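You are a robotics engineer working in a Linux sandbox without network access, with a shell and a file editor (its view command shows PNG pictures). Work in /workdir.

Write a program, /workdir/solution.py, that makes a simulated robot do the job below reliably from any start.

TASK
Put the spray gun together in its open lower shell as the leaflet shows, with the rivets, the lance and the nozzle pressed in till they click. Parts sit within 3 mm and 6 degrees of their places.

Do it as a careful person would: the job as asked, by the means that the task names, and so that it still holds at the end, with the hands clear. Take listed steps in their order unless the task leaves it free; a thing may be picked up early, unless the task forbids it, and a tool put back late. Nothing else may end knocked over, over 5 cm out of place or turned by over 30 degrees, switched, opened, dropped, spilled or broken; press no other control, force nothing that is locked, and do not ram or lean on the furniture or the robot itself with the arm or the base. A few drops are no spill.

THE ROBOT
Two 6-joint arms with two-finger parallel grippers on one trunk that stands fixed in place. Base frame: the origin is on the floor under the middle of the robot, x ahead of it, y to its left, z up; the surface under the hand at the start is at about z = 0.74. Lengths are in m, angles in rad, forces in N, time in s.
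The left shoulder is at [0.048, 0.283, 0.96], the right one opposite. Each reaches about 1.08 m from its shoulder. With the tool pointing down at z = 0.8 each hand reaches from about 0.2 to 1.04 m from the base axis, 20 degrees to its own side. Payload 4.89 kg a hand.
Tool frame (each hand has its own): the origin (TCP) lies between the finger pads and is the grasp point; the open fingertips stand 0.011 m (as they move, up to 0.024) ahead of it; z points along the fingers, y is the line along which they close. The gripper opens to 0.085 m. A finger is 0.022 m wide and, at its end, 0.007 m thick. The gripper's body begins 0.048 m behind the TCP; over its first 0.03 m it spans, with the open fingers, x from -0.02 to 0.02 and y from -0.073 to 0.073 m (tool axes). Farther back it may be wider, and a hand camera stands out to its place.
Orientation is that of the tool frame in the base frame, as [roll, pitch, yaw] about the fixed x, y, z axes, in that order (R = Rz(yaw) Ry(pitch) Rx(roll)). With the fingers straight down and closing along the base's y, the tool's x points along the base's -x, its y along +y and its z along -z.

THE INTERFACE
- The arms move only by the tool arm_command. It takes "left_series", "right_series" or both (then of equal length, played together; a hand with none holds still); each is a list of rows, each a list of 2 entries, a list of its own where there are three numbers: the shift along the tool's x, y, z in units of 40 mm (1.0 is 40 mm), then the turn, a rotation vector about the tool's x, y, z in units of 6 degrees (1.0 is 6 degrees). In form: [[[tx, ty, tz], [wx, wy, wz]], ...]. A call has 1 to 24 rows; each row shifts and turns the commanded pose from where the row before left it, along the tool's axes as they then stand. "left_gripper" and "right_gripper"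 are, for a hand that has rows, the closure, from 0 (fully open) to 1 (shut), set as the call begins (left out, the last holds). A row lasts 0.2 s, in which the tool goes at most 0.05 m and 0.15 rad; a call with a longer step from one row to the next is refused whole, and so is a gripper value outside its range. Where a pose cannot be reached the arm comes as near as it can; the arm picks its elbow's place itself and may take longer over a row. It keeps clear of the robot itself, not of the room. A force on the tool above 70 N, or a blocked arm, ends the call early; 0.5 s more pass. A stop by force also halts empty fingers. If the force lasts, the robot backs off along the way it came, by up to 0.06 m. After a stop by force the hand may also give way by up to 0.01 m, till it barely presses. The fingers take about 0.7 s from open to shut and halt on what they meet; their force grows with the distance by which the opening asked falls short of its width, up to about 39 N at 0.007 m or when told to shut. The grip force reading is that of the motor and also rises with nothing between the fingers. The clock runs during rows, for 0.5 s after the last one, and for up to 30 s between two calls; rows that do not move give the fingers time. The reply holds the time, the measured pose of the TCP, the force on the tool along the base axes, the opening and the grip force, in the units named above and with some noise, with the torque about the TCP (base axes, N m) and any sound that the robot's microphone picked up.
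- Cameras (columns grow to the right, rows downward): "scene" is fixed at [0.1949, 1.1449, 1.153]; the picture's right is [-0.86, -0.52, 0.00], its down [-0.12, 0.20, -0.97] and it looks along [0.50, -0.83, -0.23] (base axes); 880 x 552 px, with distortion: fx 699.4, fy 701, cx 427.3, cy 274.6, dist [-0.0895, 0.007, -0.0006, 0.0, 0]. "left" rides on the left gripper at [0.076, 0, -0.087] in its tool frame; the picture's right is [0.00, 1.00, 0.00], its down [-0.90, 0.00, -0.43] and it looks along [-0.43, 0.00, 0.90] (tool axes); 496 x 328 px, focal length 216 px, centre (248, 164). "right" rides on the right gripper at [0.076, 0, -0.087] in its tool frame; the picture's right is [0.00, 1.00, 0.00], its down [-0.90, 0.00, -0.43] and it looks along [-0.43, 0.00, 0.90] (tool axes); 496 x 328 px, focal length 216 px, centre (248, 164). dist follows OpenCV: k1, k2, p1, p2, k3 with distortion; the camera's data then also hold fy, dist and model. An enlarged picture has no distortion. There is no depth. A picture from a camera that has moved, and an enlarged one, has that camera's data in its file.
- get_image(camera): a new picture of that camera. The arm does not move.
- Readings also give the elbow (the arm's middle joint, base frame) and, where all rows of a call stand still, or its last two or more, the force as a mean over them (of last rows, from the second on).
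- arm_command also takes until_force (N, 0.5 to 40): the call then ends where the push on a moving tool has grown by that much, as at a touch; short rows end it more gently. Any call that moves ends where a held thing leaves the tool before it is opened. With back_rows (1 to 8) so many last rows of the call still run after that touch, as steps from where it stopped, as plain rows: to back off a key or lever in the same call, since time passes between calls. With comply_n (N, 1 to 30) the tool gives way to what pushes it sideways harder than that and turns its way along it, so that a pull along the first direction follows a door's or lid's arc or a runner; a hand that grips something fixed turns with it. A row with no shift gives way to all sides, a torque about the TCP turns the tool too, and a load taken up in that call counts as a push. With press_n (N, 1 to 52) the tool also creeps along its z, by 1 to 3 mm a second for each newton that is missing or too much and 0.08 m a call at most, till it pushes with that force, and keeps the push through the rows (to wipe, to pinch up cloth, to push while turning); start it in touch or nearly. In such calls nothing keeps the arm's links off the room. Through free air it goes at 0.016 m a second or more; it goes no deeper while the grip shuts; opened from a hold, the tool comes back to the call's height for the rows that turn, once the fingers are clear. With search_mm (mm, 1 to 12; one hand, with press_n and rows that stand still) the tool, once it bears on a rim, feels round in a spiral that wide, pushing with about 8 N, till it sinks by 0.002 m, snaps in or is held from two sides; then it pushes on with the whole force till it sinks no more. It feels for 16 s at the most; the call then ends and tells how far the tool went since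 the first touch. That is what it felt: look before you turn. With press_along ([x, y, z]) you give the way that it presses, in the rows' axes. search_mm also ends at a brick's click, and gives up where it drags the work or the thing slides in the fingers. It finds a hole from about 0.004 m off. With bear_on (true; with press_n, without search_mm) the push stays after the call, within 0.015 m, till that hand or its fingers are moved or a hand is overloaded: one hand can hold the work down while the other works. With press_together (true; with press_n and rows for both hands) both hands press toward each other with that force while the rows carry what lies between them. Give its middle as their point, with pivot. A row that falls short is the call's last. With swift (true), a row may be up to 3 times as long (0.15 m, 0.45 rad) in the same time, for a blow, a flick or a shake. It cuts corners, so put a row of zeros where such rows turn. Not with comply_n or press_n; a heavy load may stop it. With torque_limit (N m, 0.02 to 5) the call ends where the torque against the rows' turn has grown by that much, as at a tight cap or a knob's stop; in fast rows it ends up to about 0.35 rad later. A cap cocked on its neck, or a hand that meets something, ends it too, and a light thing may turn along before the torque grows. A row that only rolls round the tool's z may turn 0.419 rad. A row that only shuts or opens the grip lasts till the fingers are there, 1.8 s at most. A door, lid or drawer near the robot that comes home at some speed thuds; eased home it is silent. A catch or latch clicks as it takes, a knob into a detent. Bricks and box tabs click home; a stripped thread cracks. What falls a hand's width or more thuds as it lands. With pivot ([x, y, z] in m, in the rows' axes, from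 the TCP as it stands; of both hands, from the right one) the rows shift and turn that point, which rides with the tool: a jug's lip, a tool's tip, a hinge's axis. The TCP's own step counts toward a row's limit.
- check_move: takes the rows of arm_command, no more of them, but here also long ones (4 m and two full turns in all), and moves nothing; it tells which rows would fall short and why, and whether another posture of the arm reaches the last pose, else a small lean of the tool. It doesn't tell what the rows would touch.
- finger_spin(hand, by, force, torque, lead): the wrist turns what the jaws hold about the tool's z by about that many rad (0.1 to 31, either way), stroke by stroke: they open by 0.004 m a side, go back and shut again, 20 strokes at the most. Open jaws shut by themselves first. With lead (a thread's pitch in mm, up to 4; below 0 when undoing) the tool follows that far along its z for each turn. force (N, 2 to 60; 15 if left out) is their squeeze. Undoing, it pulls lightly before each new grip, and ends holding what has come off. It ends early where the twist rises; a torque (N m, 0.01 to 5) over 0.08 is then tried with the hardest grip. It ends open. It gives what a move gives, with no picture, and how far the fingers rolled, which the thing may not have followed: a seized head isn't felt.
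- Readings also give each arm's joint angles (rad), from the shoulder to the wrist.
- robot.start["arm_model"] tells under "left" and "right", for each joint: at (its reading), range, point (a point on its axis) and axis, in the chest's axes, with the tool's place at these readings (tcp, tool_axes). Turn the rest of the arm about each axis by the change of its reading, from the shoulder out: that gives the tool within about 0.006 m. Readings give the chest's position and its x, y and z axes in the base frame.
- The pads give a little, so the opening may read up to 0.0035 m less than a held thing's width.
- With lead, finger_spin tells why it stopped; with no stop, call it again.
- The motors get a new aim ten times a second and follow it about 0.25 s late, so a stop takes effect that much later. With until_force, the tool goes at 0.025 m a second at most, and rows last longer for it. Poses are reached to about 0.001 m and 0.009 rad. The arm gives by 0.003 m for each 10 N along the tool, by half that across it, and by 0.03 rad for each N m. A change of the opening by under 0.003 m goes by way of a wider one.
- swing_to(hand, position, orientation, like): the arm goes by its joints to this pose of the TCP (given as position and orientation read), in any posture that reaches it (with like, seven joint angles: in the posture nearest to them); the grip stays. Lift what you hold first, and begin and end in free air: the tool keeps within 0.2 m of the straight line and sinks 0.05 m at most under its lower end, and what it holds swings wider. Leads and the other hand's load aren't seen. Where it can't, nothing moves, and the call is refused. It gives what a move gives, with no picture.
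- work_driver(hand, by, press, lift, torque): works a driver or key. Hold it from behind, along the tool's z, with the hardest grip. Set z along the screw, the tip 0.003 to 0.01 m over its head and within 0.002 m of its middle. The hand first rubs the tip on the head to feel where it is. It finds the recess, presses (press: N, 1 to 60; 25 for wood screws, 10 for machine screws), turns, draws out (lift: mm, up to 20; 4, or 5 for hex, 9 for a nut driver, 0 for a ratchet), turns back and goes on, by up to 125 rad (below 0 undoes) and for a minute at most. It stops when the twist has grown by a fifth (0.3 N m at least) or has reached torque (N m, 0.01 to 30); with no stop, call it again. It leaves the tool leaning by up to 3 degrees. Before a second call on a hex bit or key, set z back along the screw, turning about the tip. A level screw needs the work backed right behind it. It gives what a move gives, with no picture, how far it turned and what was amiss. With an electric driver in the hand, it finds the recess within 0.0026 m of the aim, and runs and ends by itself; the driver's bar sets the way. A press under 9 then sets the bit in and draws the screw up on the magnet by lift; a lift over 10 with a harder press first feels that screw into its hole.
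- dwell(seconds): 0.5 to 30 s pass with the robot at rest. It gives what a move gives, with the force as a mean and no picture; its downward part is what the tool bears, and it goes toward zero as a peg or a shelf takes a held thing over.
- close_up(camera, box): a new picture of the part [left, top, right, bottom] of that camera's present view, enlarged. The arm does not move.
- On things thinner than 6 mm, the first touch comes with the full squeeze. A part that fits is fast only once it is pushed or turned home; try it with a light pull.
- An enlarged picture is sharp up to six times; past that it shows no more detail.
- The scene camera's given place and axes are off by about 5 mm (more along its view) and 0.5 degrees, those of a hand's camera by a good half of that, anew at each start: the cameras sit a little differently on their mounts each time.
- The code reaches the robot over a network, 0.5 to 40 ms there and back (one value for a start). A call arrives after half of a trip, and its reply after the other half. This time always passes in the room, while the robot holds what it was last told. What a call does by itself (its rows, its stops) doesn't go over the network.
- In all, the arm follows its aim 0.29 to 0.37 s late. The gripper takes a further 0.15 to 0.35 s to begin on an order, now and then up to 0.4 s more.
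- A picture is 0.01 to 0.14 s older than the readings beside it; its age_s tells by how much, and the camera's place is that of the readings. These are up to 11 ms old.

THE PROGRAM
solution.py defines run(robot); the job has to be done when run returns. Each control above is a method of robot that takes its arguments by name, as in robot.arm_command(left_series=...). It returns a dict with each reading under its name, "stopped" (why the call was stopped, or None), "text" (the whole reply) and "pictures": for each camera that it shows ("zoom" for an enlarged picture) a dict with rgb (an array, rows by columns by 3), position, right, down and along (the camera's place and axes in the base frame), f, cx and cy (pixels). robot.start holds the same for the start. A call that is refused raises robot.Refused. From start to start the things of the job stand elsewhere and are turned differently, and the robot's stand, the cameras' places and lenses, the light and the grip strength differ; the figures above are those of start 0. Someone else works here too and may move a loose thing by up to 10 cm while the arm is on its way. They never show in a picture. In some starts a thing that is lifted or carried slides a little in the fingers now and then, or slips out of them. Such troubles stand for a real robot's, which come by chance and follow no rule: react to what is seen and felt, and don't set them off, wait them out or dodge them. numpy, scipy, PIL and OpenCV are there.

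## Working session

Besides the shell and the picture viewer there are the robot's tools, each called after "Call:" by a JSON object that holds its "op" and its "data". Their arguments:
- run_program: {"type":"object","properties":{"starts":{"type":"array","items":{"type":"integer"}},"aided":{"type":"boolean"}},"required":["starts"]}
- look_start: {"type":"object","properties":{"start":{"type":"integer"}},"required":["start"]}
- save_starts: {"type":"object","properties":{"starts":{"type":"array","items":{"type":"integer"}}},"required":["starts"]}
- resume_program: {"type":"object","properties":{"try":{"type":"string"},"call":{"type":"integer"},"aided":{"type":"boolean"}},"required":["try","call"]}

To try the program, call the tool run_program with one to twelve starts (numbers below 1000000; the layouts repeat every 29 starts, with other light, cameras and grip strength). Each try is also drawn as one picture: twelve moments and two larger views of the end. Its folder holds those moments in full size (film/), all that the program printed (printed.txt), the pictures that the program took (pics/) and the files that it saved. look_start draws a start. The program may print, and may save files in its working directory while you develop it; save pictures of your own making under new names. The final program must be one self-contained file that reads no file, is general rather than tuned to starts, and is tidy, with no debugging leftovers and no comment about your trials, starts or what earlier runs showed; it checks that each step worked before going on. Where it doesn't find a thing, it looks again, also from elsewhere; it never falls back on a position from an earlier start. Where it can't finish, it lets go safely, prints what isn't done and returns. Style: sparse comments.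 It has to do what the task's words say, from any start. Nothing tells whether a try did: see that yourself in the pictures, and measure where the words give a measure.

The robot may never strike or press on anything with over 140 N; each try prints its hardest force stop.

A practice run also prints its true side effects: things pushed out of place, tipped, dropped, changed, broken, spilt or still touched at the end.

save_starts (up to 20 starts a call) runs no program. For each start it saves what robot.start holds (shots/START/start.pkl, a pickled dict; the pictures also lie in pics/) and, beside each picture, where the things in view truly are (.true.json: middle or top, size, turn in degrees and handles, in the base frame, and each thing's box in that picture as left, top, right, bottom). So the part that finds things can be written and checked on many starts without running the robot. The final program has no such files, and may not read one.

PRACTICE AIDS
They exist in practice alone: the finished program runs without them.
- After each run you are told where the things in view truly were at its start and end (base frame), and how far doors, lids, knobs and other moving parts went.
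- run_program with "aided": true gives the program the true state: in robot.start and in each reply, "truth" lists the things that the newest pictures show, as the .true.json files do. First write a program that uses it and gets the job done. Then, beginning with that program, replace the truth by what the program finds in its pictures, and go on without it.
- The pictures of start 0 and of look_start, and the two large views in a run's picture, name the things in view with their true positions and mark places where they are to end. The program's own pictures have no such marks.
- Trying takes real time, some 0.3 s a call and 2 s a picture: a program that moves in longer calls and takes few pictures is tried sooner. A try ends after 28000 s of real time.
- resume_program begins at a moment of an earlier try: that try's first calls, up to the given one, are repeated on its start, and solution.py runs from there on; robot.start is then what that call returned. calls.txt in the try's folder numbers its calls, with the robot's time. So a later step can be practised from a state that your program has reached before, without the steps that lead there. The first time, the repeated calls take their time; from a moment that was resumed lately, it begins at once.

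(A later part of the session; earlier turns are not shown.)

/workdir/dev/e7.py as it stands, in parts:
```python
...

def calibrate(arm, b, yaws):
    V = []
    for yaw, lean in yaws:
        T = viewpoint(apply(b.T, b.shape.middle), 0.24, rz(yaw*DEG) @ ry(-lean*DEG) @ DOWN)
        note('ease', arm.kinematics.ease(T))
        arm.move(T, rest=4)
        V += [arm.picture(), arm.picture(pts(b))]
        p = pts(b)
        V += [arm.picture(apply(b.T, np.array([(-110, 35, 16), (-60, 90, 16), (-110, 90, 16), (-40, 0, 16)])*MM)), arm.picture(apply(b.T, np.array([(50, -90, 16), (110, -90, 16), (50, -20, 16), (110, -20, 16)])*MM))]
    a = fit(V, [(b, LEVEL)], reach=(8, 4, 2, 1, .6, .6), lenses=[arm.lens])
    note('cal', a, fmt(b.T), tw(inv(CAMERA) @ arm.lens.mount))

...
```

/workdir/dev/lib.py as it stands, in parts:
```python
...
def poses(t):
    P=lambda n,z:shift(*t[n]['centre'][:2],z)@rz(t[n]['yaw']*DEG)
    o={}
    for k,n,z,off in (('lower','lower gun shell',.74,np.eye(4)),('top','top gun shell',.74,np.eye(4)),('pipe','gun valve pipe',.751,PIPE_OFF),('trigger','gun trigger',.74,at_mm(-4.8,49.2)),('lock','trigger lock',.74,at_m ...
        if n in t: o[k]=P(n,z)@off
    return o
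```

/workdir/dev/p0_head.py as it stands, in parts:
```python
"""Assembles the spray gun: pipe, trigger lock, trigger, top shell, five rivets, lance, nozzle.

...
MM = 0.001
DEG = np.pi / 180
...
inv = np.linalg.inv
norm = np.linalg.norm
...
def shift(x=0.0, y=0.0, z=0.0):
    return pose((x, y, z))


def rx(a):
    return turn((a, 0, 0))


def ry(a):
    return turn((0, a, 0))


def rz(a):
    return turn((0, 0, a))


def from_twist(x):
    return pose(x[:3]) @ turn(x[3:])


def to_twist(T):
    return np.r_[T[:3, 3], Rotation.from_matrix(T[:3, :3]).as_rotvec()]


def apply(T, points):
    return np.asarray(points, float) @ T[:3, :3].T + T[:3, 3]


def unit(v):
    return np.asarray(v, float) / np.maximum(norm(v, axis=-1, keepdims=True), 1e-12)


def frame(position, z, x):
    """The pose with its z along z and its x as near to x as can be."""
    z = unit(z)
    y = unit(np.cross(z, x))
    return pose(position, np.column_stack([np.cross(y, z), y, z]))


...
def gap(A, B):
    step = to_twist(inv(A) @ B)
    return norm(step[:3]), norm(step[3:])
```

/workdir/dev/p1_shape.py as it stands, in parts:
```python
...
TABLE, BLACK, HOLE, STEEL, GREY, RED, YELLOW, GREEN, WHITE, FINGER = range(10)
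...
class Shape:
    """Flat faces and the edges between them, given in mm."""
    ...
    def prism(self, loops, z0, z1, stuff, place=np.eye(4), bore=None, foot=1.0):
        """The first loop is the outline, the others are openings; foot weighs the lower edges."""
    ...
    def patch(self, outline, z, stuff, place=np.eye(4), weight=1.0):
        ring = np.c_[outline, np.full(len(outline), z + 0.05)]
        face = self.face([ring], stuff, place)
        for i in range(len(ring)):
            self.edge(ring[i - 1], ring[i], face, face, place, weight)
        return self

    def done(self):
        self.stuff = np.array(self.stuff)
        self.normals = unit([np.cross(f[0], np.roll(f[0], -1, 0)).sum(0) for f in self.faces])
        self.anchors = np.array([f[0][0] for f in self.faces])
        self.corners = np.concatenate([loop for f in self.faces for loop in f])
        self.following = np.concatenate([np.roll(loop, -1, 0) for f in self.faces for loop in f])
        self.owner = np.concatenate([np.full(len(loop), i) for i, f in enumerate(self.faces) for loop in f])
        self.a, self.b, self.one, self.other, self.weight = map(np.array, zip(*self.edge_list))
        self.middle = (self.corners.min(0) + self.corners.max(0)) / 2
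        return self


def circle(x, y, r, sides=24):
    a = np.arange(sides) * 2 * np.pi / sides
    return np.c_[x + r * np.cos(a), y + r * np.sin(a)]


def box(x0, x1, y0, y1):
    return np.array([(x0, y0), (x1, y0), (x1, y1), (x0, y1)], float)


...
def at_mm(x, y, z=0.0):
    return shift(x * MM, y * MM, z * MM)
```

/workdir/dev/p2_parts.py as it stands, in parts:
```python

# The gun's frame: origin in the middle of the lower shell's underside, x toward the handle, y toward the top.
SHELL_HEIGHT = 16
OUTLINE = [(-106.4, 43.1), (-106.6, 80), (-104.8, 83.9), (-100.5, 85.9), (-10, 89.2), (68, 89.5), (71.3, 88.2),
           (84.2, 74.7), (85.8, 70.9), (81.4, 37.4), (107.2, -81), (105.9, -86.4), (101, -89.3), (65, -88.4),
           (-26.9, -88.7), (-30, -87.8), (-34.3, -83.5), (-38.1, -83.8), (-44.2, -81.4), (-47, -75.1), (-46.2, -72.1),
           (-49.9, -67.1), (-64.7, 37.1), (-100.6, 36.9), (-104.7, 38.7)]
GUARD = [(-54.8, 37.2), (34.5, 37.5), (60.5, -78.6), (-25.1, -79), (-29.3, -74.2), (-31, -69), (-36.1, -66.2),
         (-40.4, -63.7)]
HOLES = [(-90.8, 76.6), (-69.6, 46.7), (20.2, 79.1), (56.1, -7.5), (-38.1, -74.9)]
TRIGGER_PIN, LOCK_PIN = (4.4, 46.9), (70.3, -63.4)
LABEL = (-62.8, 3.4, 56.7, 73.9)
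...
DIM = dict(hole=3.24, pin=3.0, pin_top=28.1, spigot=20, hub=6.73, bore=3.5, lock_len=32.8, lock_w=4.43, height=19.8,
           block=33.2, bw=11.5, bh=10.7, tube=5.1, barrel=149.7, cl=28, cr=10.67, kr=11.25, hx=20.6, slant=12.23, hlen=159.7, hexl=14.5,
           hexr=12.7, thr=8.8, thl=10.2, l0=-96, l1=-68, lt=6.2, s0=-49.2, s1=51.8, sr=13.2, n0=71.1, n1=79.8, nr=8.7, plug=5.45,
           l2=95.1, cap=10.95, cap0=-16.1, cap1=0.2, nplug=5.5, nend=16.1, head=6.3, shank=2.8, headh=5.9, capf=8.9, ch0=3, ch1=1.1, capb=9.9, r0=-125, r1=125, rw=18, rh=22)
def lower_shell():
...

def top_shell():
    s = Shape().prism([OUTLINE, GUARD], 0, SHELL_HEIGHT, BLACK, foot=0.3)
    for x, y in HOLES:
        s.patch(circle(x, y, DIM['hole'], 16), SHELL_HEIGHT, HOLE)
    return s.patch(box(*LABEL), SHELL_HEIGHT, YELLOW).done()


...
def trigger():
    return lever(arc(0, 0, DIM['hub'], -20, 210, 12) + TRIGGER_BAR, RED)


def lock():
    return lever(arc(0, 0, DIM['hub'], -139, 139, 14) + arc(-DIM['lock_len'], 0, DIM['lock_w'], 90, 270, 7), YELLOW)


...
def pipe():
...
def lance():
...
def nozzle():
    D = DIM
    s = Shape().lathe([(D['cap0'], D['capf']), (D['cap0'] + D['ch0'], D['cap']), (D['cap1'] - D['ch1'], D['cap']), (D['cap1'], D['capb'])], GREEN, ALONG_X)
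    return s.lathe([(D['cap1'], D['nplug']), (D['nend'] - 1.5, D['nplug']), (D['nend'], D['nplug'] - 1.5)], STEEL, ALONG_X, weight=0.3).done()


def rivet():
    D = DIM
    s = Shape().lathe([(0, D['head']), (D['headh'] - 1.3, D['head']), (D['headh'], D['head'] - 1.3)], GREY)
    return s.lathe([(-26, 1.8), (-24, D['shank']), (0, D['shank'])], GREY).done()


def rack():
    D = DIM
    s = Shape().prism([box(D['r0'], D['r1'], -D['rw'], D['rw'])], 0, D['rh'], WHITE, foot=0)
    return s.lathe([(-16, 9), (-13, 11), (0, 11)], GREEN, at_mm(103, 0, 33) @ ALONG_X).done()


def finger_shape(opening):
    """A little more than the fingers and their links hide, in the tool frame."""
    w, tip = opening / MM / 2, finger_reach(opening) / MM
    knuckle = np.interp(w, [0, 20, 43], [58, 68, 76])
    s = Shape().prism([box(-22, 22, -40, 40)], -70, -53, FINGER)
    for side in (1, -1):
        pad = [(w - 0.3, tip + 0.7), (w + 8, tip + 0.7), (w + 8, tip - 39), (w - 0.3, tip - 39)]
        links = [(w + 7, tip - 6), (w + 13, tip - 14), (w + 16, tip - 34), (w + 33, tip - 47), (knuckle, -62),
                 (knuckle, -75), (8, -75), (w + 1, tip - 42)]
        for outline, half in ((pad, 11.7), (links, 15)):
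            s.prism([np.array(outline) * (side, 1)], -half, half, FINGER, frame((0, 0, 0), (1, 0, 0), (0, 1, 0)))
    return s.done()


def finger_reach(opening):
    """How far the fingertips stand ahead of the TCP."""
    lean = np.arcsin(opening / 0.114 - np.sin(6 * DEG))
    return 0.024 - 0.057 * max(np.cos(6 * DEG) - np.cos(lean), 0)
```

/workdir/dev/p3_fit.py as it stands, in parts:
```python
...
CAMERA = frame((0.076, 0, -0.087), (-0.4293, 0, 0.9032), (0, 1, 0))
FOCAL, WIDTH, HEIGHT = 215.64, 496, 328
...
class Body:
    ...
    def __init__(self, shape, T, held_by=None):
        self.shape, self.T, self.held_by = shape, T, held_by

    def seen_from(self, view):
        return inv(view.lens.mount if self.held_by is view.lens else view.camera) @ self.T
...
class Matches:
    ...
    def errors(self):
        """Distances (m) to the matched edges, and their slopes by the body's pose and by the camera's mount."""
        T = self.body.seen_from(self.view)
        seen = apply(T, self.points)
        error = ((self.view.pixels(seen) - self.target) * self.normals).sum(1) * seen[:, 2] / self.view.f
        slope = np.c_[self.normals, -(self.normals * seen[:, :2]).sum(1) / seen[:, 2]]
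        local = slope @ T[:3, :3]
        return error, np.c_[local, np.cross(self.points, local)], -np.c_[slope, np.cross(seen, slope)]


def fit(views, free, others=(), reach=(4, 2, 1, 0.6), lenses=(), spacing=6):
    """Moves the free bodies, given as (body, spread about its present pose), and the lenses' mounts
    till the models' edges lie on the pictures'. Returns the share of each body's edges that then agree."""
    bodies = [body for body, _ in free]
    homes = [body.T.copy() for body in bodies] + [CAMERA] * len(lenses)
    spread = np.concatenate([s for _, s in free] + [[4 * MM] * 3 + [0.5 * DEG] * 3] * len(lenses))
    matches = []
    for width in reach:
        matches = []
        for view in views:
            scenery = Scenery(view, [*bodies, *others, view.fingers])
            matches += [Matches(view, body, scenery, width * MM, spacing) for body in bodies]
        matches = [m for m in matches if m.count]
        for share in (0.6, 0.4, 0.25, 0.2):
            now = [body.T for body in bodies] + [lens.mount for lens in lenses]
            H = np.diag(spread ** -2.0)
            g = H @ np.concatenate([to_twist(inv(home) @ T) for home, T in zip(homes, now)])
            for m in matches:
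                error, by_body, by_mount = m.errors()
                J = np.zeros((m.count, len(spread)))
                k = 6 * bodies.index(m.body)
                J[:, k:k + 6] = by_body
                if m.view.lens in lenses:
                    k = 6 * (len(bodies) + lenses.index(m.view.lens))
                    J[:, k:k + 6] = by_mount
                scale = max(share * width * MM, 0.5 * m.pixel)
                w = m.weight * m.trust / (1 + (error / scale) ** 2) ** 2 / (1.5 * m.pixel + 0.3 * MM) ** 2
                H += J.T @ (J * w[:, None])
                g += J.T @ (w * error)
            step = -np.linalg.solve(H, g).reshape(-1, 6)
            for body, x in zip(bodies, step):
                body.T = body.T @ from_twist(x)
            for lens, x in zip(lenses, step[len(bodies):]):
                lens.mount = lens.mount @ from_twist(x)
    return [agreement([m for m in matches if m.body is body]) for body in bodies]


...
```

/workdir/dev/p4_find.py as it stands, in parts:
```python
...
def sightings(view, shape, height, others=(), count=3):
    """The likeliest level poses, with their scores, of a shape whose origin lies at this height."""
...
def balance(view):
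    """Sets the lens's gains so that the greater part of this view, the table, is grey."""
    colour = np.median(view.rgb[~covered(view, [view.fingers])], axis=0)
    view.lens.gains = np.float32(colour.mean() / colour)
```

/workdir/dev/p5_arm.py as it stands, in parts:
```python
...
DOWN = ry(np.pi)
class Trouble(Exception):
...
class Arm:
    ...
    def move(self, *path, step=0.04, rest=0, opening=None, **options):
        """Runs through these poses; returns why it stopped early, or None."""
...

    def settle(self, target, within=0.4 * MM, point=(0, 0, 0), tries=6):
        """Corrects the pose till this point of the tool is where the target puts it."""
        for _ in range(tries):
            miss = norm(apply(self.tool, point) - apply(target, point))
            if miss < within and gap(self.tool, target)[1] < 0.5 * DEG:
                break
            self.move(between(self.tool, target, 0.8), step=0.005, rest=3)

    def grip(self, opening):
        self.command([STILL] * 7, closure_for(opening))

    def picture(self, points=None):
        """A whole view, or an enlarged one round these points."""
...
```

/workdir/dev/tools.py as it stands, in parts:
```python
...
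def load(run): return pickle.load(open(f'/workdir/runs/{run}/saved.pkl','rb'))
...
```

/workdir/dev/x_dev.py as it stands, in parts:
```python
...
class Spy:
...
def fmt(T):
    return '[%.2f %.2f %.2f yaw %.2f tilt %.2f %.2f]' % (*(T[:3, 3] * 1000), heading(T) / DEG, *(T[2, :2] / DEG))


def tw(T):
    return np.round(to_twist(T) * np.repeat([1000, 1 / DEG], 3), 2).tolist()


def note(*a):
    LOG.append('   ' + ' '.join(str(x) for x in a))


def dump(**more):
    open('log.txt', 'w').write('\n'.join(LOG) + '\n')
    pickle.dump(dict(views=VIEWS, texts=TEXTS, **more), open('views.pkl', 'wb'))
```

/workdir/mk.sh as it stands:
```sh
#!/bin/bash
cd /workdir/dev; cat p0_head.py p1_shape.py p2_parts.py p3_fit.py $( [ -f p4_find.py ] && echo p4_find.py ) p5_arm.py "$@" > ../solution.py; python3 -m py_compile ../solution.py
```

View /workdir/pics/s1.png

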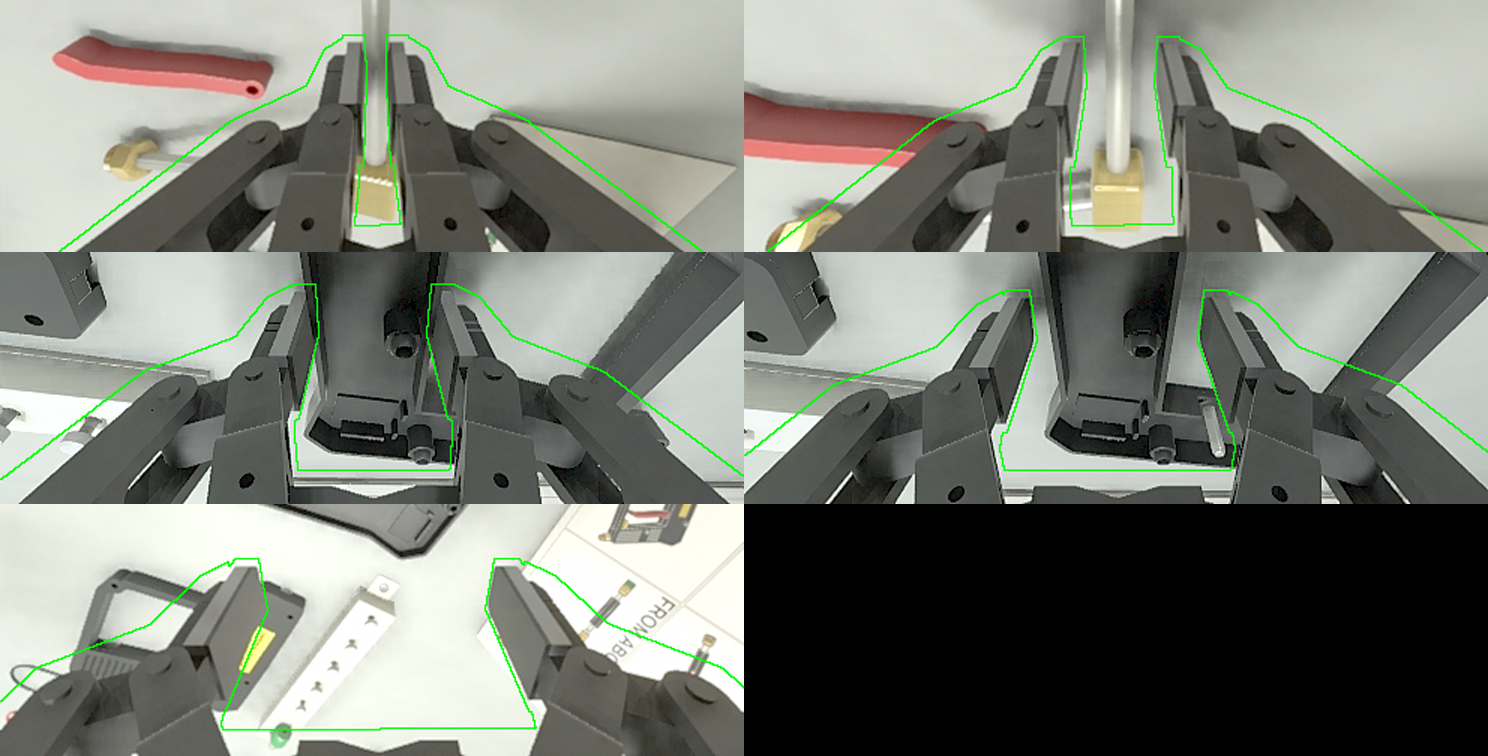

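```bash
cd /workdir; python3 - <<'E'
s=open('dev/p2_parts.py').read()
s=s.replace("""        links = [(w + 7, tip - 6), (w + 13, tip - 14), (w + 16, tip - 34), (w + 33, tip - 47), (knuckle, -62),
                 (knuckle, -75), (8, -75), (w + 1, tip - 42)]
        for outline, half in ((pad, 11.7), (links, 15)):""","""        links = [(w + 7, tip - 6), (w + 13, tip - 14), (w + 15, tip - 37), (w + 32, tip - 48), (knuckle, -62),
                 (knuckle, -75), (14, -75), (w + 3, tip - 42)]
        for outline, half in ((pad, 11.5), (links, 12)):""")
s=s.replace("""def top_shell():
    s = Shape().prism([OUTLINE, GUARD], 0, SHELL_HEIGHT, BLACK, foot=0.3)
    for x, y in HOLES:
        s.patch(circle(x, y, DIM['hole'], 16), SHELL_HEIGHT, HOLE)
    return s.patch(box(*LABEL), SHELL_HEIGHT, YELLOW).done()""","""def top_shell(height=SHELL_HEIGHT):
    s = Shape().prism([OUTLINE, GUARD], 0, height, BLACK, foot=0.3)
    for x, y in HOLES:
        s.patch(circle(x, y, DIM['hole'], 16), height, HOLE)
    return s.patch(box(*LABEL), height, YELLOW).done()""")
open('dev/p2_parts.py','w').write(s)
s=open('dev/p3_fit.py').read()
s=s.replace('''        self.shape, self.T, self.held_by = shape, T, held_by
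''','''        self.shape, self.T, self.held_by = shape, T, held_by
        self.pivot = np.eye(4)
''')
s=s.replace('''        local = slope @ T[:3, :3]
        return error, np.c_[local, np.cross(self.points, local)], -np.c_[slope, np.cross(seen, slope)]''','''        local, arms = slope @ (T @ self.body.pivot)[:3, :3], apply(inv(self.body.pivot), self.points)
        return error, np.c_[local, np.cross(arms, local)], -np.c_[slope, np.cross(seen, slope)]''')
s=s.replace("homes = [body.T.copy() for body in bodies]","homes = [body.T @ body.pivot for body in bodies]")
s=s.replace("now = [body.T for body in bodies]","now = [body.T @ body.pivot for body in bodies]")
s=s.replace("body.T = body.T @ from_twist(x)","body.T = body.T @ body.pivot @ from_twist(x) @ inv(body.pivot)")
s=s.replace("given as (body, spread about its present pose)","given as (body, spread about its pivot)")
open('dev/p3_fit.py','w').write(s)
s=open('dev/p1_shape.py').read()
s=s.replace('''        self.middle = (self.corners.min(0) + self.corners.max(0)) / 2
''','''        self.middle = (self.corners.min(0) + self.corners.max(0)) / 2
        self.dots = np.concatenate([np.linspace(a, b, 2 + int(norm(a - b) / (4 * MM))) for a, b in zip(self.a, self.b)])
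''')
open('dev/p1_shape.py','w').write(s)
E
cat > dev/p6_job.py <<'E'

# ---------------------------------------------------------------- the job

def spread(x, y, z, roll, pitch, yaw):
    return np.maximum([x * MM, y * MM, z * MM, roll * DEG, pitch * DEG, yaw * DEG], 1e-5)


ON_TABLE = spread(10, 10, 0, 0, 0, 10)
NUDGED = spread(2, 2, 0, 0, 0, 1)
LOOSE = spread(3, 3, 3, 4, 4, 6)
IN_HAND = spread(1.5, 0.3, 1.5, 0.5, 3, 0.5)
WIDE = (10, 5, 2.5, 1.2, 0.7)
EASE = 0.4
PARKED = {'left': shift(0.56, 0.36, 0.98) @ DOWN, 'right': shift(0.58, -0.36, 0.98) @ DOWN}
LOOKOUTS = {'left': [(0.76, 0.05), (0.74, 0.27), (0.66, 0.14), (0.8, 0.2), (0.7, 0.42)],
            'right': [(0.77, -0.2), (0.74, -0.04), (0.66, -0.15), (0.8, -0.3)]}


class Part(Body):
    """rest: the height of its origin when it lies on the table; spots: what to enlarge (mm, its own frame)."""

    def __init__(self, name, shape, rest, width, spots=None, sure=0.5):
        super().__init__(shape, None)
        self.name, self.rest, self.width, self.sure = name, rest * MM, width * MM, sure
        self.spots = [shape.corners] if spots is None else [ball(*spot) for spot in spots]
        self.seat = None


def ball(x, y, z, radius):
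    return (np.array([x, y, z]) + radius * np.r_[np.eye(3), -np.eye(3)]) * MM


def hold(point, yaw, tip, width, pitch=0, roll=0):
    """A tool pose in a part's frame (mm, degrees), with the fingertips this far beyond the point."""
    return at_mm(*point) @ rz(yaw * DEG) @ ry(-pitch * DEG) @ rx(roll * DEG) @ DOWN @ shift(z=tip * MM - finger_reach(width * MM))


def above(T, height):
    return shift(z=height) @ T


def viewpoint(arm, point, distance, yaw, lean=0):
    """A tool pose, leaning no more than it must, that has the point in the clear part of the picture."""
    for extra in range(0, 45, 5):
        T = rz(yaw * DEG) @ ry(-(lean + extra) * DEG) @ DOWN
        T[:3, 3] = point - apply(T @ arm.lens.mount, distance * unit((0, -0.3, 1)))
        if arm.kinematics.ease(T) > EASE:
            break
    return T


def finger_room(tool, opening, bodies):
    """How near the fingers come to these bodies."""
    p = apply(inv(tool), np.concatenate([apply(body.T, body.shape.dots) for body in bodies]))
    outside = np.c_[abs(p[:, 0]) - 0.011, abs(abs(p[:, 1]) - opening / 2 - 0.005) - 0.005, p[:, 2] - finger_reach(opening)]
    return norm(np.maximum(outside, 0), axis=1).min()


class Cell:
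    def __init__(self, robot):
        self.robot, self.latest = robot, robot.start
        self.left, self.right = Arm(self, 'left'), Arm(self, 'right')
        self.table = 0.74
        shell_spots = [(-55, 60, 16, 55), (45, 55, 16, 50), (75, -45, 16, 50), (-20, -50, 16, 45)]
        self.gun = Part('lower shell', lower_shell(), 0, 45.5, shell_spots)
        self.top = Part('top shell', top_shell(), 0, 45.5, shell_spots)
        self.pipe = Part('valve pipe', pipe(), 11, 10, [(10, -5, 0, 30), (-155, 0, 0, 28), (56, -164, 0, 28)], 0.35)
        self.lock = Part('trigger lock', lock(), 0, 8.9)
        self.trigger = Part('trigger', trigger(), 0, 10.4, [(2, -20, 12, 30), (8, -80, 12, 30)])
        self.lance = Part('lance', lance(), 11.5, 26.4, [(-62, 0, 0, 36), (62, 0, 0, 36)], 0.4)
        self.nozzle = Part('nozzle', nozzle(), 11, 21.9, sure=0.4)
        self.rivets = [Part(f'rivet {i + 1}', rivet(), 6, 12.6, sure=0.4) for i in range(5)]
        self.rack = Part('rivet rack', rack(), 0, 0, [(-70, 0, 20, 60), (70, 0, 20, 60)], 0.4)
        self.parts = [self.gun, self.top, self.pipe, self.lock, self.trigger, self.lance, self.nozzle, self.rack, *self.rivets]

    # -------- seeing

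    def others(self, *but):
        for part in self.parts:
            if part.seat is not None:
                part.T = self.gun.T @ part.seat
        return [part for part in self.parts if part.T is not None and part not in but]

    def close_ups(self, arm, part, spots=None):
        """Enlarged pictures of those of the part's spots that the camera can see."""
        views = []
        for spot in part.spots if spots is None else spots:
            points = apply(part.T, spot)
            seen = apply(inv(arm.tool @ arm.lens.mount), points)
            if ((abs(seen[:, :2]) * FOCAL < seen[:, 2:] * [WIDTH / 2, HEIGHT / 2]).all(1)).any():
                views.append(arm.picture(points))
        return views

    def measure(self, arm, part, freedom=ON_TABLE, reach=(5, 2.5, 1.2, 0.7)):
        """Refits the part from where the arm stands; keeps the old pose if it isn't seen near there."""
        old = part.T
        score, = fit(self.close_ups(arm, part), [(part, freedom)], self.others(part), reach)
        note('measure', part.name, round(score, 2), fmt(part.T), tw(inv(old) @ part.T))
        if score < part.sure:
            part.T = old
        return score >= part.sure

    def spot(self, arm, part, others):
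        """Looks for the part in the whole picture, and tries the likeliest places in close-ups."""
        height, old = self.table + part.rest, part.T
        best, views, viewed = (0, None), [], None
        for likeness, T in sightings(arm.picture(), part.shape, height, others):
            if likeness < 0.3 or (best[0] > part.sure and norm(apply(T, part.shape.middle) - viewed) > 0.02):
                break
            part.T = T
            if viewed is None or norm(apply(T, part.shape.middle) - viewed) > 0.02 or len(part.spots) > 2:
                viewed = apply(T, part.shape.middle)
                views = [arm.picture(apply(T, part.shape.corners * 1.1 - 0.1 * part.shape.middle))]
            score, = fit(views, [(part, ON_TABLE)], others, WIDE)
            note('spot', part.name, round(likeness, 2), round(score, 2), fmt(part.T))
            best = max(best, (score, part.T), key=lambda entry: entry[0])
        part.T = best[1] if best[0] > part.sure else old
        return best[0] > part.sure

    def find(self, arm, part, here=True):
        """Finds a part that lies on the table, from here or else from one lookout after another."""
        if here and self.spot(arm, part, self.others(part)):
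            return
        places = LOOKOUTS[arm.name]
        if part.T is not None:
            places = sorted(places, key=lambda place: norm(place - part.T[:2, 3]))
        for others in (self.others(part), []):
            for x, y in places:
                arm.travel(shift(x, y, self.table + 0.32) @ DOWN, opening=0.085)
                if self.spot(arm, part, others):
                    return
        raise Trouble(f'the {part.name} was not found')

    def calibrate(self, arm, shell, stations):
        """Finds how the camera sits on the hand from several views of a shell."""
        for _ in range(3):
            groups = []
            for yaw, lean in stations:
                arm.travel(viewpoint(arm, apply(shell.T, shell.shape.middle), 0.26, yaw, lean))
                groups.append([arm.picture(apply(shell.T, ball(0, y, 16, 0) + np.r_[np.diag([115, 50, 0]), -np.diag([115, 50, 0])] * MM))
                               for y in (45, -45)])
            views, others = sum(groups, []), self.others(shell)
            fit(views, [(shell, spread(10, 10, 3 if arm is self.right else 0.2, 0, 0, 5))], others, WIDE + (0.6,), [arm.lens])
            scores = [fit(group, [(shell, spread(0, 0, 0, 0, 0, 0))], others, (0.7,))[0] for group in groups]
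            note('calibrate', arm.name, np.round(scores, 2), fmt(shell.T), tw(inv(CAMERA) @ arm.lens.mount))
            if min(scores) > 0.55:
                return
            arm.lens.mount = CAMERA.copy()
            self.find(arm, shell, here=False)
        raise Trouble(f'the {arm.name} camera could not be calibrated')

    def survey(self):
        left, right = self.left, self.right
        left.travel(PARKED['left'])
        right.travel(shift(*LOOKOUTS['right'][0], 1.06) @ DOWN)
        balance(right.picture())
        self.find(right, self.top)
        self.find(right, self.rack)
        self.calibrate(right, self.top, [(70, 12), (15, 30), (-45, 15), (0, 0)])
        self.table = self.top.T[2, 3]
        self.rack.T[2, 3] = self.table
        right.travel(PARKED['right'])
        left.travel(shift(*LOOKOUTS['left'][0], 1.06) @ DOWN)
        balance(left.picture())
        self.find(left, self.gun)
        self.find(left, self.lance)
        self.calibrate(left, self.gun, [(20, 15), (-30, 32), (-20, 0), (-85, 15)])
        self.gun.T[2, 3] = self.table
        left.travel(shift(*LOOKOUTS['left'][1], 1.06) @ DOWN)
        for part in (self.pipe, self.trigger, self.lock):
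            self.find(left, part)

    # -------- taking and placing

    def choose(self, arm, part, holds, goal):
        """The first of the holds that has reach and finger room at both ends, or else the least bad."""
        others = self.others(part)

        def shortfall(grasp):
            poses = [part.T @ grasp, above(part.T @ grasp, 0.07), above(goal @ grasp, 0.04)]
            ease = min(arm.kinematics.ease(T) for T in poses)
            room = finger_room(poses[0], part.width + 0.01, others)
            return max(EASE - ease, 0) + 60 * max(0.003 - room, 0)

        costs = []
        for grasp in holds:
            costs.append(shortfall(grasp))
            if costs[-1] == 0:
                break
        note('choose', part.name, len(costs), np.round(costs, 2))
        return holds[int(np.argmin(costs))]

    def take(self, arm, part, holds, goal, freedom=ON_TABLE, lift=0.045):
        """Grips the part and lifts it; returns its pose in the tool frame, or None."""
        part.seat = None
        grasp = self.choose(arm, part, holds, goal)
        arm.travel(part.T @ grasp @ shift(z=-0.085), opening=0.085)
        before = part.T
        if not self.measure(arm, part, freedom):
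            self.find(arm, part, here=False)
            return None
        target = part.T @ grasp
        room = finger_room(target, part.width + 0.016, self.others(part))
        opening = part.width + (0.016 if room > 0.002 else 0.009)
        arm.move(target @ shift(z=-0.03), step=0.02, opening=opening, rest=3)
        arm.settle(target @ shift(z=-0.03), 1.2 * MM, tries=2)
        blocked = arm.move(target, step=0.005, until_force=5, rest=3)
        if blocked:
            note('blocked')
            arm.move(target @ shift(z=-0.06))
            return None
        arm.grip(0)
        if abs(arm.opening - part.width + 0.001) > 0.003:
            note('bad width')
            arm.grip(opening)
            arm.move(target @ shift(z=-0.06))
            return None
        off = to_twist(inv(arm.tool) @ part.T @ grasp)
        note('off', tw(from_twist(off)))
        held = from_twist(off * [1, 0, 1, 0, 1, 0]) @ inv(grasp)
        arm.move(above(arm.tool, 0.006), step=0.003)
        arm.move(above(arm.tool, lift - 0.006), step=0.01)
        return held

    def sight(self, arm, part, held, spots, gun_spots, freedom=IN_HAND):
        """Measures the held part and the gun in the same pictures; returns the part's pose in the tool frame."""
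        part.T, part.pivot = arm.tool @ held, inv(held)
        views = self.close_ups(arm, part, spots) + self.close_ups(arm, self.gun, gun_spots)
        tool, old = views[0].tool, self.gun.T
        part.T = tool @ held
        scores = fit(views, [(part, freedom), (self.gun, NUDGED)], self.others(part, self.gun), (4, 2, 1, 0.6, 0.6))
        part.pivot = np.eye(4)
        note('sight', part.name, np.round(scores, 2), 'in hand', tw(inv(tool) @ part.T @ inv(held)), 'gun', tw(inv(old) @ self.gun.T))
        if scores[1] < 0.35:
            self.gun.T = old
        return inv(arm.tool) @ part.T if scores[0] > 0.3 else None

    def lower_in(self, arm, part, held, seat, clear, spots, gun_spots, key=(0, 0, 0), force=5):
        """Brings the held part over its seat and down into it; returns how far it stays above it."""
        over = shift(z=clear) @ seat
        arm.travel(self.gun.T @ over @ inv(held), step=0.02, height=0.012)
        for attempt in range(4):
            held = self.sight(arm, part, held, spots, gun_spots)
            if held is None:
                return None
            hover = self.gun.T @ over @ inv(held)
            if gap(arm.tool @ held, self.gun.T @ over)[0] > 3 * MM:
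                arm.move(hover, step=0.005, rest=3)
                continue
            arm.settle(hover, 0.5 * MM, apply(held, key))
            arm.move(shift(z=-clear - 0.002) @ arm.tool, step=0.003, until_force=force, rest=2)
            rest = (arm.tool @ held)[2, 3] - (self.gun.T @ seat)[2, 3]
            note('down', part.name, round(rest * 1000, 1), tw(inv(self.gun.T @ seat) @ arm.tool @ held))
            if rest < 2.5 * MM:
                break
            arm.move(hover, step=0.005, rest=3)
        part.T = arm.tool @ held
        return rest

    def release(self, arm, part, extra=0.008, back=0.075):
        arm.grip(part.width + extra)
        arm.move(arm.tool @ shift(z=-0.025), step=0.008)
        arm.move(arm.tool @ shift(z=0.025 - back), step=0.02, opening=0.085, rest=4)

    def seated(self, arm, part, seat):
        """Whether the part now lies in its seat in the gun."""
        part.T = self.gun.T @ seat
        views = self.close_ups(arm, part) + [arm.picture(apply(self.gun.T, self.gun.shape.corners))]
        scores = fit(views, [(part, LOOSE), (self.gun, NUDGED)], self.others(part, self.gun), (5, 2.5, 1.2, 0.7))
        miss = norm(apply(part.T, part.shape.middle) - apply(self.gun.T @ seat, part.shape.middle))
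        angle = gap(self.gun.T @ seat, part.T)[1]
        note('seated', part.name, np.round(scores, 2), tw(inv(self.gun.T @ seat) @ part.T), round(miss * 1000, 1))
        if scores[0] > part.sure and miss < 2 * MM and angle < 4 * DEG:
            part.seat = inv(self.gun.T) @ part.T
        return part.seat is not None

    def install(self, arm, part, holds, seat, clear, spots, gun_spots, **options):
        for _ in range(5):
            held = self.take(arm, part, holds, self.gun.T @ seat)
            if held is None:
                continue
            self.lower_in(arm, part, held, seat, clear * MM, spots, gun_spots, **options)
            self.release(arm, part)
            if self.seated(arm, part, seat):
                return
            break
        raise Trouble(f'the {part.name} is not in its place')

    def fit_pipe(self):
        holds = [hold((x, 0, 0), 0, 7, 10, roll=roll) for roll in (0, 8, 15, 22, 28) for x in (-58, -72, -86)]
        self.install(self.left, self.pipe, holds, at_mm(40.1, 61.5, 16), 22,
                     [ball(15, 0, 0, 25), ball(-150, 0, 0, 22), ball(56, -164, 0, 25)], [ball(-85, 40, 16, 45), ball(-40, -50, 16, 45)])

    def fit_lock(self):
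        holds = [hold((x, 0, 11), 180, -11 * np.sin(pitch * DEG), 8.9, pitch=-pitch) for pitch in (0, 10, 20) for x in (-20,)]
        self.install(self.left, self.lock, holds, at_mm(*LOCK_PIN, 6), 27, None, [ball(75, -60, 16, 45)])

    def fit_trigger(self):
        holds = [hold((3.8, -42, 11), 90 + 10.9, -11 * np.sin(pitch * DEG), 10.4, pitch=pitch) for pitch in (0, 10, 18, 25)]
        self.install(self.left, self.trigger, holds, at_mm(*TRIGGER_PIN, 6), 27, None, [ball(0, 50, 16, 50), ball(10, -60, 16, 55)])

    def fit_top(self):
        self.left.travel(PARKED['left'])
        holds = [hold((63.6, 12, 3), 90 + 12.4, -11 * np.sin(pitch * DEG), 45.5, pitch=pitch) for pitch in (0, 10, 18, 25)]
        self.install(self.right, self.top, holds, at_mm(0, 0, SHELL_HEIGHT), 17, None, [])
E
python3 - <<'E'
s=open('/workdir/dev/p5_arm.py').read()
s=s.replace('''    def settle(''','''    def travel(self, target, step=0.045, opening=None, height=0.06):
        """Goes to a pose by way of a height that clears what lies on the table, and comes to rest."""
        here, path = self.tool, [target]
        if norm((target - here)[:2, 3]) > 0.03:
            level = self.cell.table + 0.045 + height
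            path = [shift(z=level - T[2, 3]) @ T for T in (here, target) if T[2, 3] < level] + path
        stopped = self.move(*path, step=step, rest=4, opening=opening)
        if stopped:
            note('travel stopped', stopped)

    def settle(''')
open('/workdir/dev/p5_arm.py','w').write(s)
s=open('/workdir/dev/x_dev.py').read()
s+='''

STATES = {}


def checkpoint(c, name):
    st = dict(table=c.table, lens={a.name: (a.lens.mount, a.lens.gains) for a in (c.left, c.right)},
              parts={p.name: (p.T, p.seat) for p in c.parts}, n=c.robot.n, name=name)
    STATES[name] = pickle.loads(pickle.dumps(st))
    note('CHECKPOINT', name, c.robot.n)


def restore(c, st):
    c.table = st['table']; c.robot.n = st['n']
    for a in (c.left, c.right):
        a.lens.mount, a.lens.gains = st['lens'][a.name]
    for p in c.parts:
        if p.name in st['parts']:
            p.T, p.seat = st['parts'][p.name]
'''
open('/workdir/dev/x_dev.py','w').write(s)
E
cat > dev/e9.py <<'E'

def run(robot):
    c = Cell(Spy(robot))
    try:
        for step in (c.survey, c.fit_pipe, c.fit_lock, c.fit_trigger, c.fit_top):
            step()
            checkpoint(c, step.__name__)
    except Trouble as e:
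        print('trouble', e)
    finally:
        dump(states=STATES)
E
./mk.sh p6_job.py x_dev.py e9.py
```

```text
(no output)
```

Call:
{"op": "run_program", "data": {"starts": [0], "aided": true}}

```text
start 0: the program ran to its end; ended at 170 s after 146 calls; force stops 0; side effects: none; picture: runs/012_start0/film.png
truly, at the start (base frame, m): lower gun shell middle [0.848, 0.013, 0.754], turned -90.0 degrees; gun valve pipe middle [0.789, 0.301, 0.751], turned 130.0 degrees; gun trigger middle [0.775, 0.255, 0.75], turned -80.0 degrees; trigger lock middle [0.76, 0.428, 0.75], turned -71.0 degrees; top gun shell middle [0.788, -0.272, 0.748], turned -91.0 degrees; push rivet middle [0.93, -0.137, 0.76], turned 180.0 degrees; push rivet middle [0.93, -0.173, 0.76], turned 180.0 degrees; push rivet middle [0.93, -0.209, 0.76], turned 180.0 degrees; push rivet middle [0.93, -0.245, 0.76], turned 180.0 degrees; push rivet middle [0.93, -0.281, 0.76], turned 180.0 degrees; short lance middle [0.638, 0.007, 0.751], turned 20.0 degrees; lance nozzle middle [0.93, -0.338, 0.773], turned -167.0 degrees; black lead middle [0.693, -0.436, 0.743]; black plug middle [0.78, -0.415, 0.746], turned -90.0 degrees; black plug middle [0.78, -0.457, 0.746], turned -90.0 degrees; red lead middle [0.697, -0.53, 0.743]
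truly, at the end (base frame, m): lower gun shell middle [0.846, 0.014, 0.754], turned -90.0 degrees; gun valve pipe middle [0.822, 0.028, 0.756], turned 158.0 degrees; gun trigger middle [0.775, 0.255, 0.75], turned -80.0 degrees; trigger lock middle [0.76, 0.428, 0.75], turned -71.0 degrees; top gun shell middle [0.788, -0.272, 0.748], turned -91.0 degrees; push rivet middle [0.93, -0.137, 0.76], turned 180.0 degrees; push rivet middle [0.93, -0.173, 0.76], turned 180.0 degrees; push rivet middle [0.93, -0.209, 0.76], turned 180.0 degrees; push rivet middle [0.93, -0.245, 0.76], turned 180.0 degrees; push rivet middle [0.93, -0.281, 0.76], turned 180.0 degrees; short lance middle [0.638, 0.007, 0.751], turned 20.0 degrees; lance nozzle middle [0.93, -0.338, 0.773], turned -167.0 degrees; black lead middle [0.693, -0.436, 0.743]; black plug middle [0.78, -0.415, 0.746], turned -90.0 degrees; red lead middle [0.697, -0.53, 0.743]; black plug middle [0.78, -0.457, 0.746], turned -90.0 degrees
trouble the trigger lock is not in its place
```

```bash
cd /workdir; cat > lg.sh <<'E'
#!/bin/bash
# lg.sh run [from] [to] : notes plus calls with options/sounds
f=$(ls -d /workdir/runs/$1*/ | head -1)log.txt
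awk -v a=${2:-0} -v b=${3:-99999} -v all=${ALL:-0} '/^#/{n=substr($1,2)+0} n>=a&&n<=b{ if($0!~/^#/){print n":"$0} else if(all||$0~/until|press|sound|stopped|gripper.: 1/) print}' $f | sed -e 's/np.float64//g' -e "s/the force on the tool changed by as much as was asked; the commanded pose now lies on the row's line.*along it/TOUCH/" | cut -c1-${W:-210}
E
chmod +x lg.sh; ./lg.sh 012
```

```text
2:   spot top shell 0.84 0.59 [786.24 -272.77 740.00 yaw -90.72 tilt 0.00 0.00]
2:   spot rivet rack 0.67 0.64 [929.98 -235.18 740.00 yaw -89.80 tilt 0.00 0.00]
17:   calibrate right [0.95 0.98 0.94 0.97] [788.12 -272.15 740.47 yaw -90.50 tilt 0.00 -0.00] [-0.62, 0.76, 3.11, -0.17, 0.16, -0.21]
21:   spot lower shell 0.8 0.82 [848.13 15.57 740.47 yaw -89.98 tilt -0.00 -0.00]
21:   spot lance 0.75 0.88 [638.77 8.45 751.97 yaw -85.47 tilt -0.00 0.00]
21:   spot lance 0.56 0.63 [639.00 5.50 751.97 yaw 94.54 tilt 0.00 -0.00]
36:   calibrate left [0.93 0.9  0.85 0.92] [847.65 13.47 740.37 yaw -90.24 tilt -0.00 -0.00] [-0.92, -1.41, 0.28, -0.17, -0.17, 0.16]
39:   spot valve pipe 0.55 0.69 [889.56 288.32 751.47 yaw -64.86 tilt -0.00 -0.00]
39:   spot trigger 0.83 0.84 [822.88 268.22 740.47 yaw -80.19 tilt -0.00 -0.00]
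39:   spot trigger 0.81 0.48 [730.66 240.40 740.47 yaw 99.90 tilt 0.00 0.00]
39:   spot trigger lock 0.81 0.92 [764.54 413.70 740.47 yaw -71.03 tilt -0.00 0.00]
39:   spot trigger lock 0.79 0.5 [755.24 442.14 740.47 yaw 107.64 tilt -0.00 -0.00]
39:   spot trigger lock 0.49 0.16 [750.90 442.51 740.47 yaw 120.53 tilt 0.00 0.00]
39:   CHECKPOINT survey 45
39:   choose valve pipe 4 [1.4 1.4 1.4 0. ]
46:   measure valve pipe 0.8 [889.12 287.94 751.47 yaw -64.91 tilt -0.00 -0.00] [0.16, -0.56, 0.0, -0.0, 0.0, -0.05]
#52 t53.7 l n9 {'until_force': 5} p[863.0, 339.1, 769.6] F[0.4, 0.3, 0.6] M[-0.02, 0.0, 0.0] w25.6 g0 
#53 t56.4 l n7 {'left_gripper': 1.0} p[863.0, 339.1, 769.5] F[-0.5, -0.7, 0.6] M[0.02, -0.05, 0.01] w9.6 g38 
53:   off [0.59, -0.58, 1.12, 0.34, 0.15, -0.25]
56:   sight valve pipe [0.66 0.75] in hand [-0.07, 0.05, 0.61, -0.04, 0.21, 0.08] gun [0.2, -0.0, 0.0, 0.0, 0.0, -0.02]
#64 t69.9 l n11 {'until_force': 5} p[907.1, 31.2, 780.5] F[0.1, -0.6, -2.4] M[0.05, -0.07, -0.07] w9.6 g39 {'stopped': "stopped in row 10 (left hand): the force on the tool changed by as much as was asked; the 
64:   down valve pipe 5.7 [-0.74, 0.33, 5.67, 0.27, -0.18, -0.29]
65:   sight valve pipe [0.67 0.68] in hand [0.42, 0.0, -0.07, -0.0, -1.36, 0.07] gun [0.09, -0.07, 0.0, -0.0, 0.0, -0.13]
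#73 t78.3 l n11 {'until_force': 5} p[906.3, 31.0, 774.2] F[0.8, -0.3, -1.4] M[0.17, -0.03, 0.02] w9.6 g39 
73:   down valve pipe -0.8 [-1.27, 0.0, -0.78, -0.07, 0.03, 0.28]
76:   seated valve pipe [0.91 0.84] [-0.31, 0.58, -0.15, 0.45, 0.05, 0.2] 0.9
76:   CHECKPOINT fit_pipe 80
76:   choose trigger lock 1 [0]
82:   measure trigger lock 0.95 [763.65 413.90 740.47 yaw -71.28 tilt -0.00 -0.00] [-0.49, -0.78, 0.0, -0.0, 0.0, -0.25]
#89 t97.0 l n24 {'until_force': 5} p[796.5, 244.0, 845.5] F[0.0, 0.3, -0.5] M[0.01, 0.03, -0.01] w24.3 g0 
#90 t97.8 l n24 {'until_force': 5} p[795.1, 244.5, 844.6] F[-0.2, 0.5, 0.0] M[-0.04, 0.0, 0.01] w24.3 g0 
#91 t98.9 l n6 {'until_force': 5} p[791.3, 242.9, 842.7] F[0.3, 0.3, 0.1] M[0.03, 0.02, 0.0] w24.3 g0 
#92 t101.4 l n7 {'left_gripper': 1.0} p[791.3, 242.9, 842.7] F[-0.2, 0.0, -0.1] M[0.03, -0.02, 0.01] w0.0 g28 
92:   bad width
94:   choose trigger lock 1 [0]
95:   measure trigger lock 0.95 [763.84 413.79 740.47 yaw -71.14 tilt -0.00 -0.00] [0.17, 0.15, 0.0, -0.0, 0.0, 0.14]
#102 t112.7 l n24 {'until_force': 5} p[787.4, 244.6, 844.0] F[-0.7, -0.2, 0.3] M[-0.03, -0.04, 0.0] w25.0 g0 
#103 t113.6 l n24 {'until_force': 5} p[786.0, 244.9, 843.2] F[0.6, 0.2, 0.2] M[0.02, 0.01, -0.01] w25.0 g0 
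#104 t114.7 l n6 {'until_force': 5} p[781.9, 243.8, 841.8] F[-0.4, 0.0, -0.1] M[-0.01, 0.0, 0.0] w25.0 g0 
#105 t117.2 l n7 {'left_gripper': 1.0} p[781.9, 243.8, 841.8] F[1.0, 0.3, -0.4] M[0.01, 0.0, 0.01] w0.0 g29 
105:   bad width
107:   choose trigger lock 1 [0]
108:   measure trigger lock 0.94 [763.81 413.50 740.47 yaw -71.08 tilt -0.00 -0.00] [0.26, -0.13, -0.0, -0.0, 0.0, 0.05]
#115 t128.7 l n24 {'until_force': 5} p[776.2, 245.2, 842.7] F[-0.3, 0.2, -0.4] M[-0.01, 0.0, 0.02] w24.9 g0 
#116 t129.8 l n24 {'until_force': 5} p[774.2, 244.7, 841.7] F[0.3, 1.0, 0.4] M[0.02, -0.02, -0.01] w24.9 g0 
#117 t131.5 l n5 {'until_force': 5} p[770.2, 243.6, 839.8] F[0.6, 0.0, -0.2] M[0.01, 0.02, 0.01] w24.9 g0 
#118 t134.2 l n7 {'left_gripper': 1.0} p[770.3, 243.6, 839.8] F[0.1, 0.2, 0.5] M[-0.01, 0.02, 0.0] w0.1 g32 
118:   bad width
120:   choose trigger lock 1 [0]
121:   measure trigger lock 0.91 [763.84 413.61 740.47 yaw -71.14 tilt -0.00 -0.00] [-0.09, 0.07, 0.0, -0.0, 0.0, -0.05]
#128 t144.9 l n24 {'until_force': 5} p[766.9, 245.2, 843.4] F[-0.2, -0.1, -0.5] M[0.02, -0.02, 0.02] w24.6 g0 
#129 t145.8 l n24 {'until_force': 5} p[765.5, 245.5, 842.8] F[-1.0, 0.0, -0.2] M[0.0, 0.01, 0.01] w24.6 g0 
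#130 t147.4 l n5 {'until_force': 5} p[761.5, 244.1, 841.4] F[-0.3, 0.9, 0.3] M[0.03, -0.02, 0.0] w24.6 g0 
#131 t150.1 l n7 {'left_gripper': 1.0} p[761.6, 244.1, 841.5] F[0.8, 0.4, -1.0] M[-0.01, -0.01, -0.01] w0.0 g31 
131:   bad width
133:   choose trigger lock 1 [0]
134:   measure trigger lock 0.89 [763.99 413.39 740.47 yaw -71.13 tilt -0.00 -0.00] [0.26, 0.08, -0.0, -0.0, 0.0, 0.01]
#141 t161.9 l n24 {'until_force': 5} p[755.8, 245.0, 842.0] F[-0.6, -1.5, 0.1] M[0.03, 0.0, 0.01] w24.8 g0 
#142 t162.7 l n24 {'until_force': 5} p[755.5, 245.9, 842.1] F[-0.6, -0.7, 0.4] M[-0.01, -0.03, -0.01] w24.8 g0 
#143 t164.4 l n5 {'until_force': 5} p[751.3, 244.7, 840.4] F[0.3, 0.5, 0.4] M[-0.03, 0.01, 0.02] w24.8 g0 
#144 t166.9 l n7 {'left_gripper': 1.0} p[751.4, 244.6, 840.4] F[0.2, -0.5, -0.3] M[-0.01, 0.0, 0.03] w0.2 g31 
144:   bad width
```

```bash
cd /workdir; ls dev; ALL=1 W=150 ./lg.sh 012 76 89; python3 - <<'E'
import pickle
d=pickle.load(open('/workdir/runs/012_start0/views.pkl','rb'))
for n,t in d['texts']:
    if n in (79,81,84,85): print(n,[l for l in t.split('\n') if l.startswith(('left_joint','left_ori','left joints','stopped','row','note')) or 'short' in l])
print([t for n,t in d['texts'] if n==64][0][-420:])
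E
```

```text
ba.py
ba2.py
base0.py
e1.py
e2.py
e3.py
e4.py
e5.py
e6.py
e7.py
e8.py
e9.py
lib.py
mount0.pkl
p0_head.py
p1_shape.py
p2_parts.py
p3_fit.py
p4_find.py
p5_arm.py
p6_job.py
poses0.pkl
refine.py
tools.py
x_dev.py
#76 t84.4 l n7 {'left_gripper': 0.0} p[894.4, 28.2, 847.6] F[-0.1, -0.1, -0.8] M[-0.03, 0.05, -0.04] w84.8 g0 
76:   seated valve pipe [0.91 0.84] [-0.31, 0.58, -0.15, 0.45, 0.05, 0.2] 0.9
76:   CHECKPOINT fit_pipe 80
76:   choose trigger lock 1 [0]
#81 t87.8 l n24 {'left_gripper': 0.0} p[818.4, 247.9, 854.7] F[0.4, -0.2, -1.0] M[-0.03, -0.01, -0.01] w84.8 g0 
#82 t88.7 l n1 {'left_gripper': 0.0} p[818.4, 247.7, 854.5] F[0.3, -0.4, -0.3] M[0.02, 0.03, 0.02] w84.8 g0 
82:   measure trigger lock 0.95 [763.65 413.90 740.47 yaw -71.28 tilt -0.00 -0.00] [-0.49, -0.78, 0.0, -0.0, 0.0, -0.25]
#84 t90.3 l n16 {'left_gripper': 0.71} p[818.4, 247.7, 854.5] F[0.1, 0.2, 1.5] M[0.02, 0.02, -0.02] w24.3 g0 
#85 t91.2 l n24 {} p[817.9, 248.6, 853.2] F[0.3, -0.1, -0.7] M[0.01, 0.02, -0.01] w24.3 g0 
#86 t94.3 l n21 {} p[799.0, 243.6, 847.4] F[0.1, 0.5, 0.3] M[0.0, 0.01, 0.0] w24.3 g0 
#87 t95.2 l n24 {} p[798.5, 244.5, 846.9] F[0.8, -0.2, -0.1] M[0.04, 0.0, 0.04] w24.3 g0 
#88 t96.1 l n20 {} p[796.5, 244.4, 846.7] F[-0.4, 0.1, 0.2] M[0.01, -0.03, 0.01] w24.3 g0 
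#89 t97.0 l n24 {'until_force': 5} p[796.5, 244.0, 845.5] F[0.0, 0.3, -0.5] M[0.01, 0.03, -0.01] w24.3 g0 
81 ['left_orientation: [3.091, -0.065, 0.04]', 'left_joint angles: [0.035, 0.773, 0.0, 1.26, 2.103, 1.525, -3.065]', 'left hand out of reach, approached as far as the arm can: row 12 (row 12: joint 6 at its end (1 is at the shoulder); short by 0.012 m and 0.087 rad)', "left joints allow a turn about the tool's z of: [0.0, -6.109]"]
84 ['left_orientation: [3.091, -0.065, 0.042]', 'left_joint angles: [0.037, 0.773, 0.0, 1.26, 2.101, 1.525, -3.065]', 'left hand out of reach, approached as far as the arm can: row 1 (row 1: joint 6 at its end (1 is at the shoulder); short by 0.015 m and 0.105 rad)', "left joints allow a turn about the tool's z of: [0.0, -6.109]"]
85 ['left_orientation: [3.091, -0.065, 0.042]', 'left_joint angles: [0.035, 0.773, 0.0, 1.264, 2.105, 1.525, -3.065]', 'left hand out of reach, approached as far as the arm can: row 1 (row 1: joint 6 at its end (1 is at the shoulder); short by 0.003 m and 0.017 rad)', "left joints allow a turn about the tool's z of: [0.0, -6.109]"]
147, 0.115, 0.0, 1.883, 1.998, 1.571, -0.145]
right_elbow: [0.1086, -0.4207, 1.3855]
left joints allow a turn about the tool's z of: [1.745, -4.189]
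chest position: [0.0001, 0.0001, 0.96]
chest axes: [[1.0, 0.0, -0.0001], [0.0, 1.0, 0.0], [0.0001, 0.0, 1.0]]
stopped in row 10 (left hand): the force on the tool changed by as much as was asked; the commanded pose now lies on the row's line, as far along as the tool got
```

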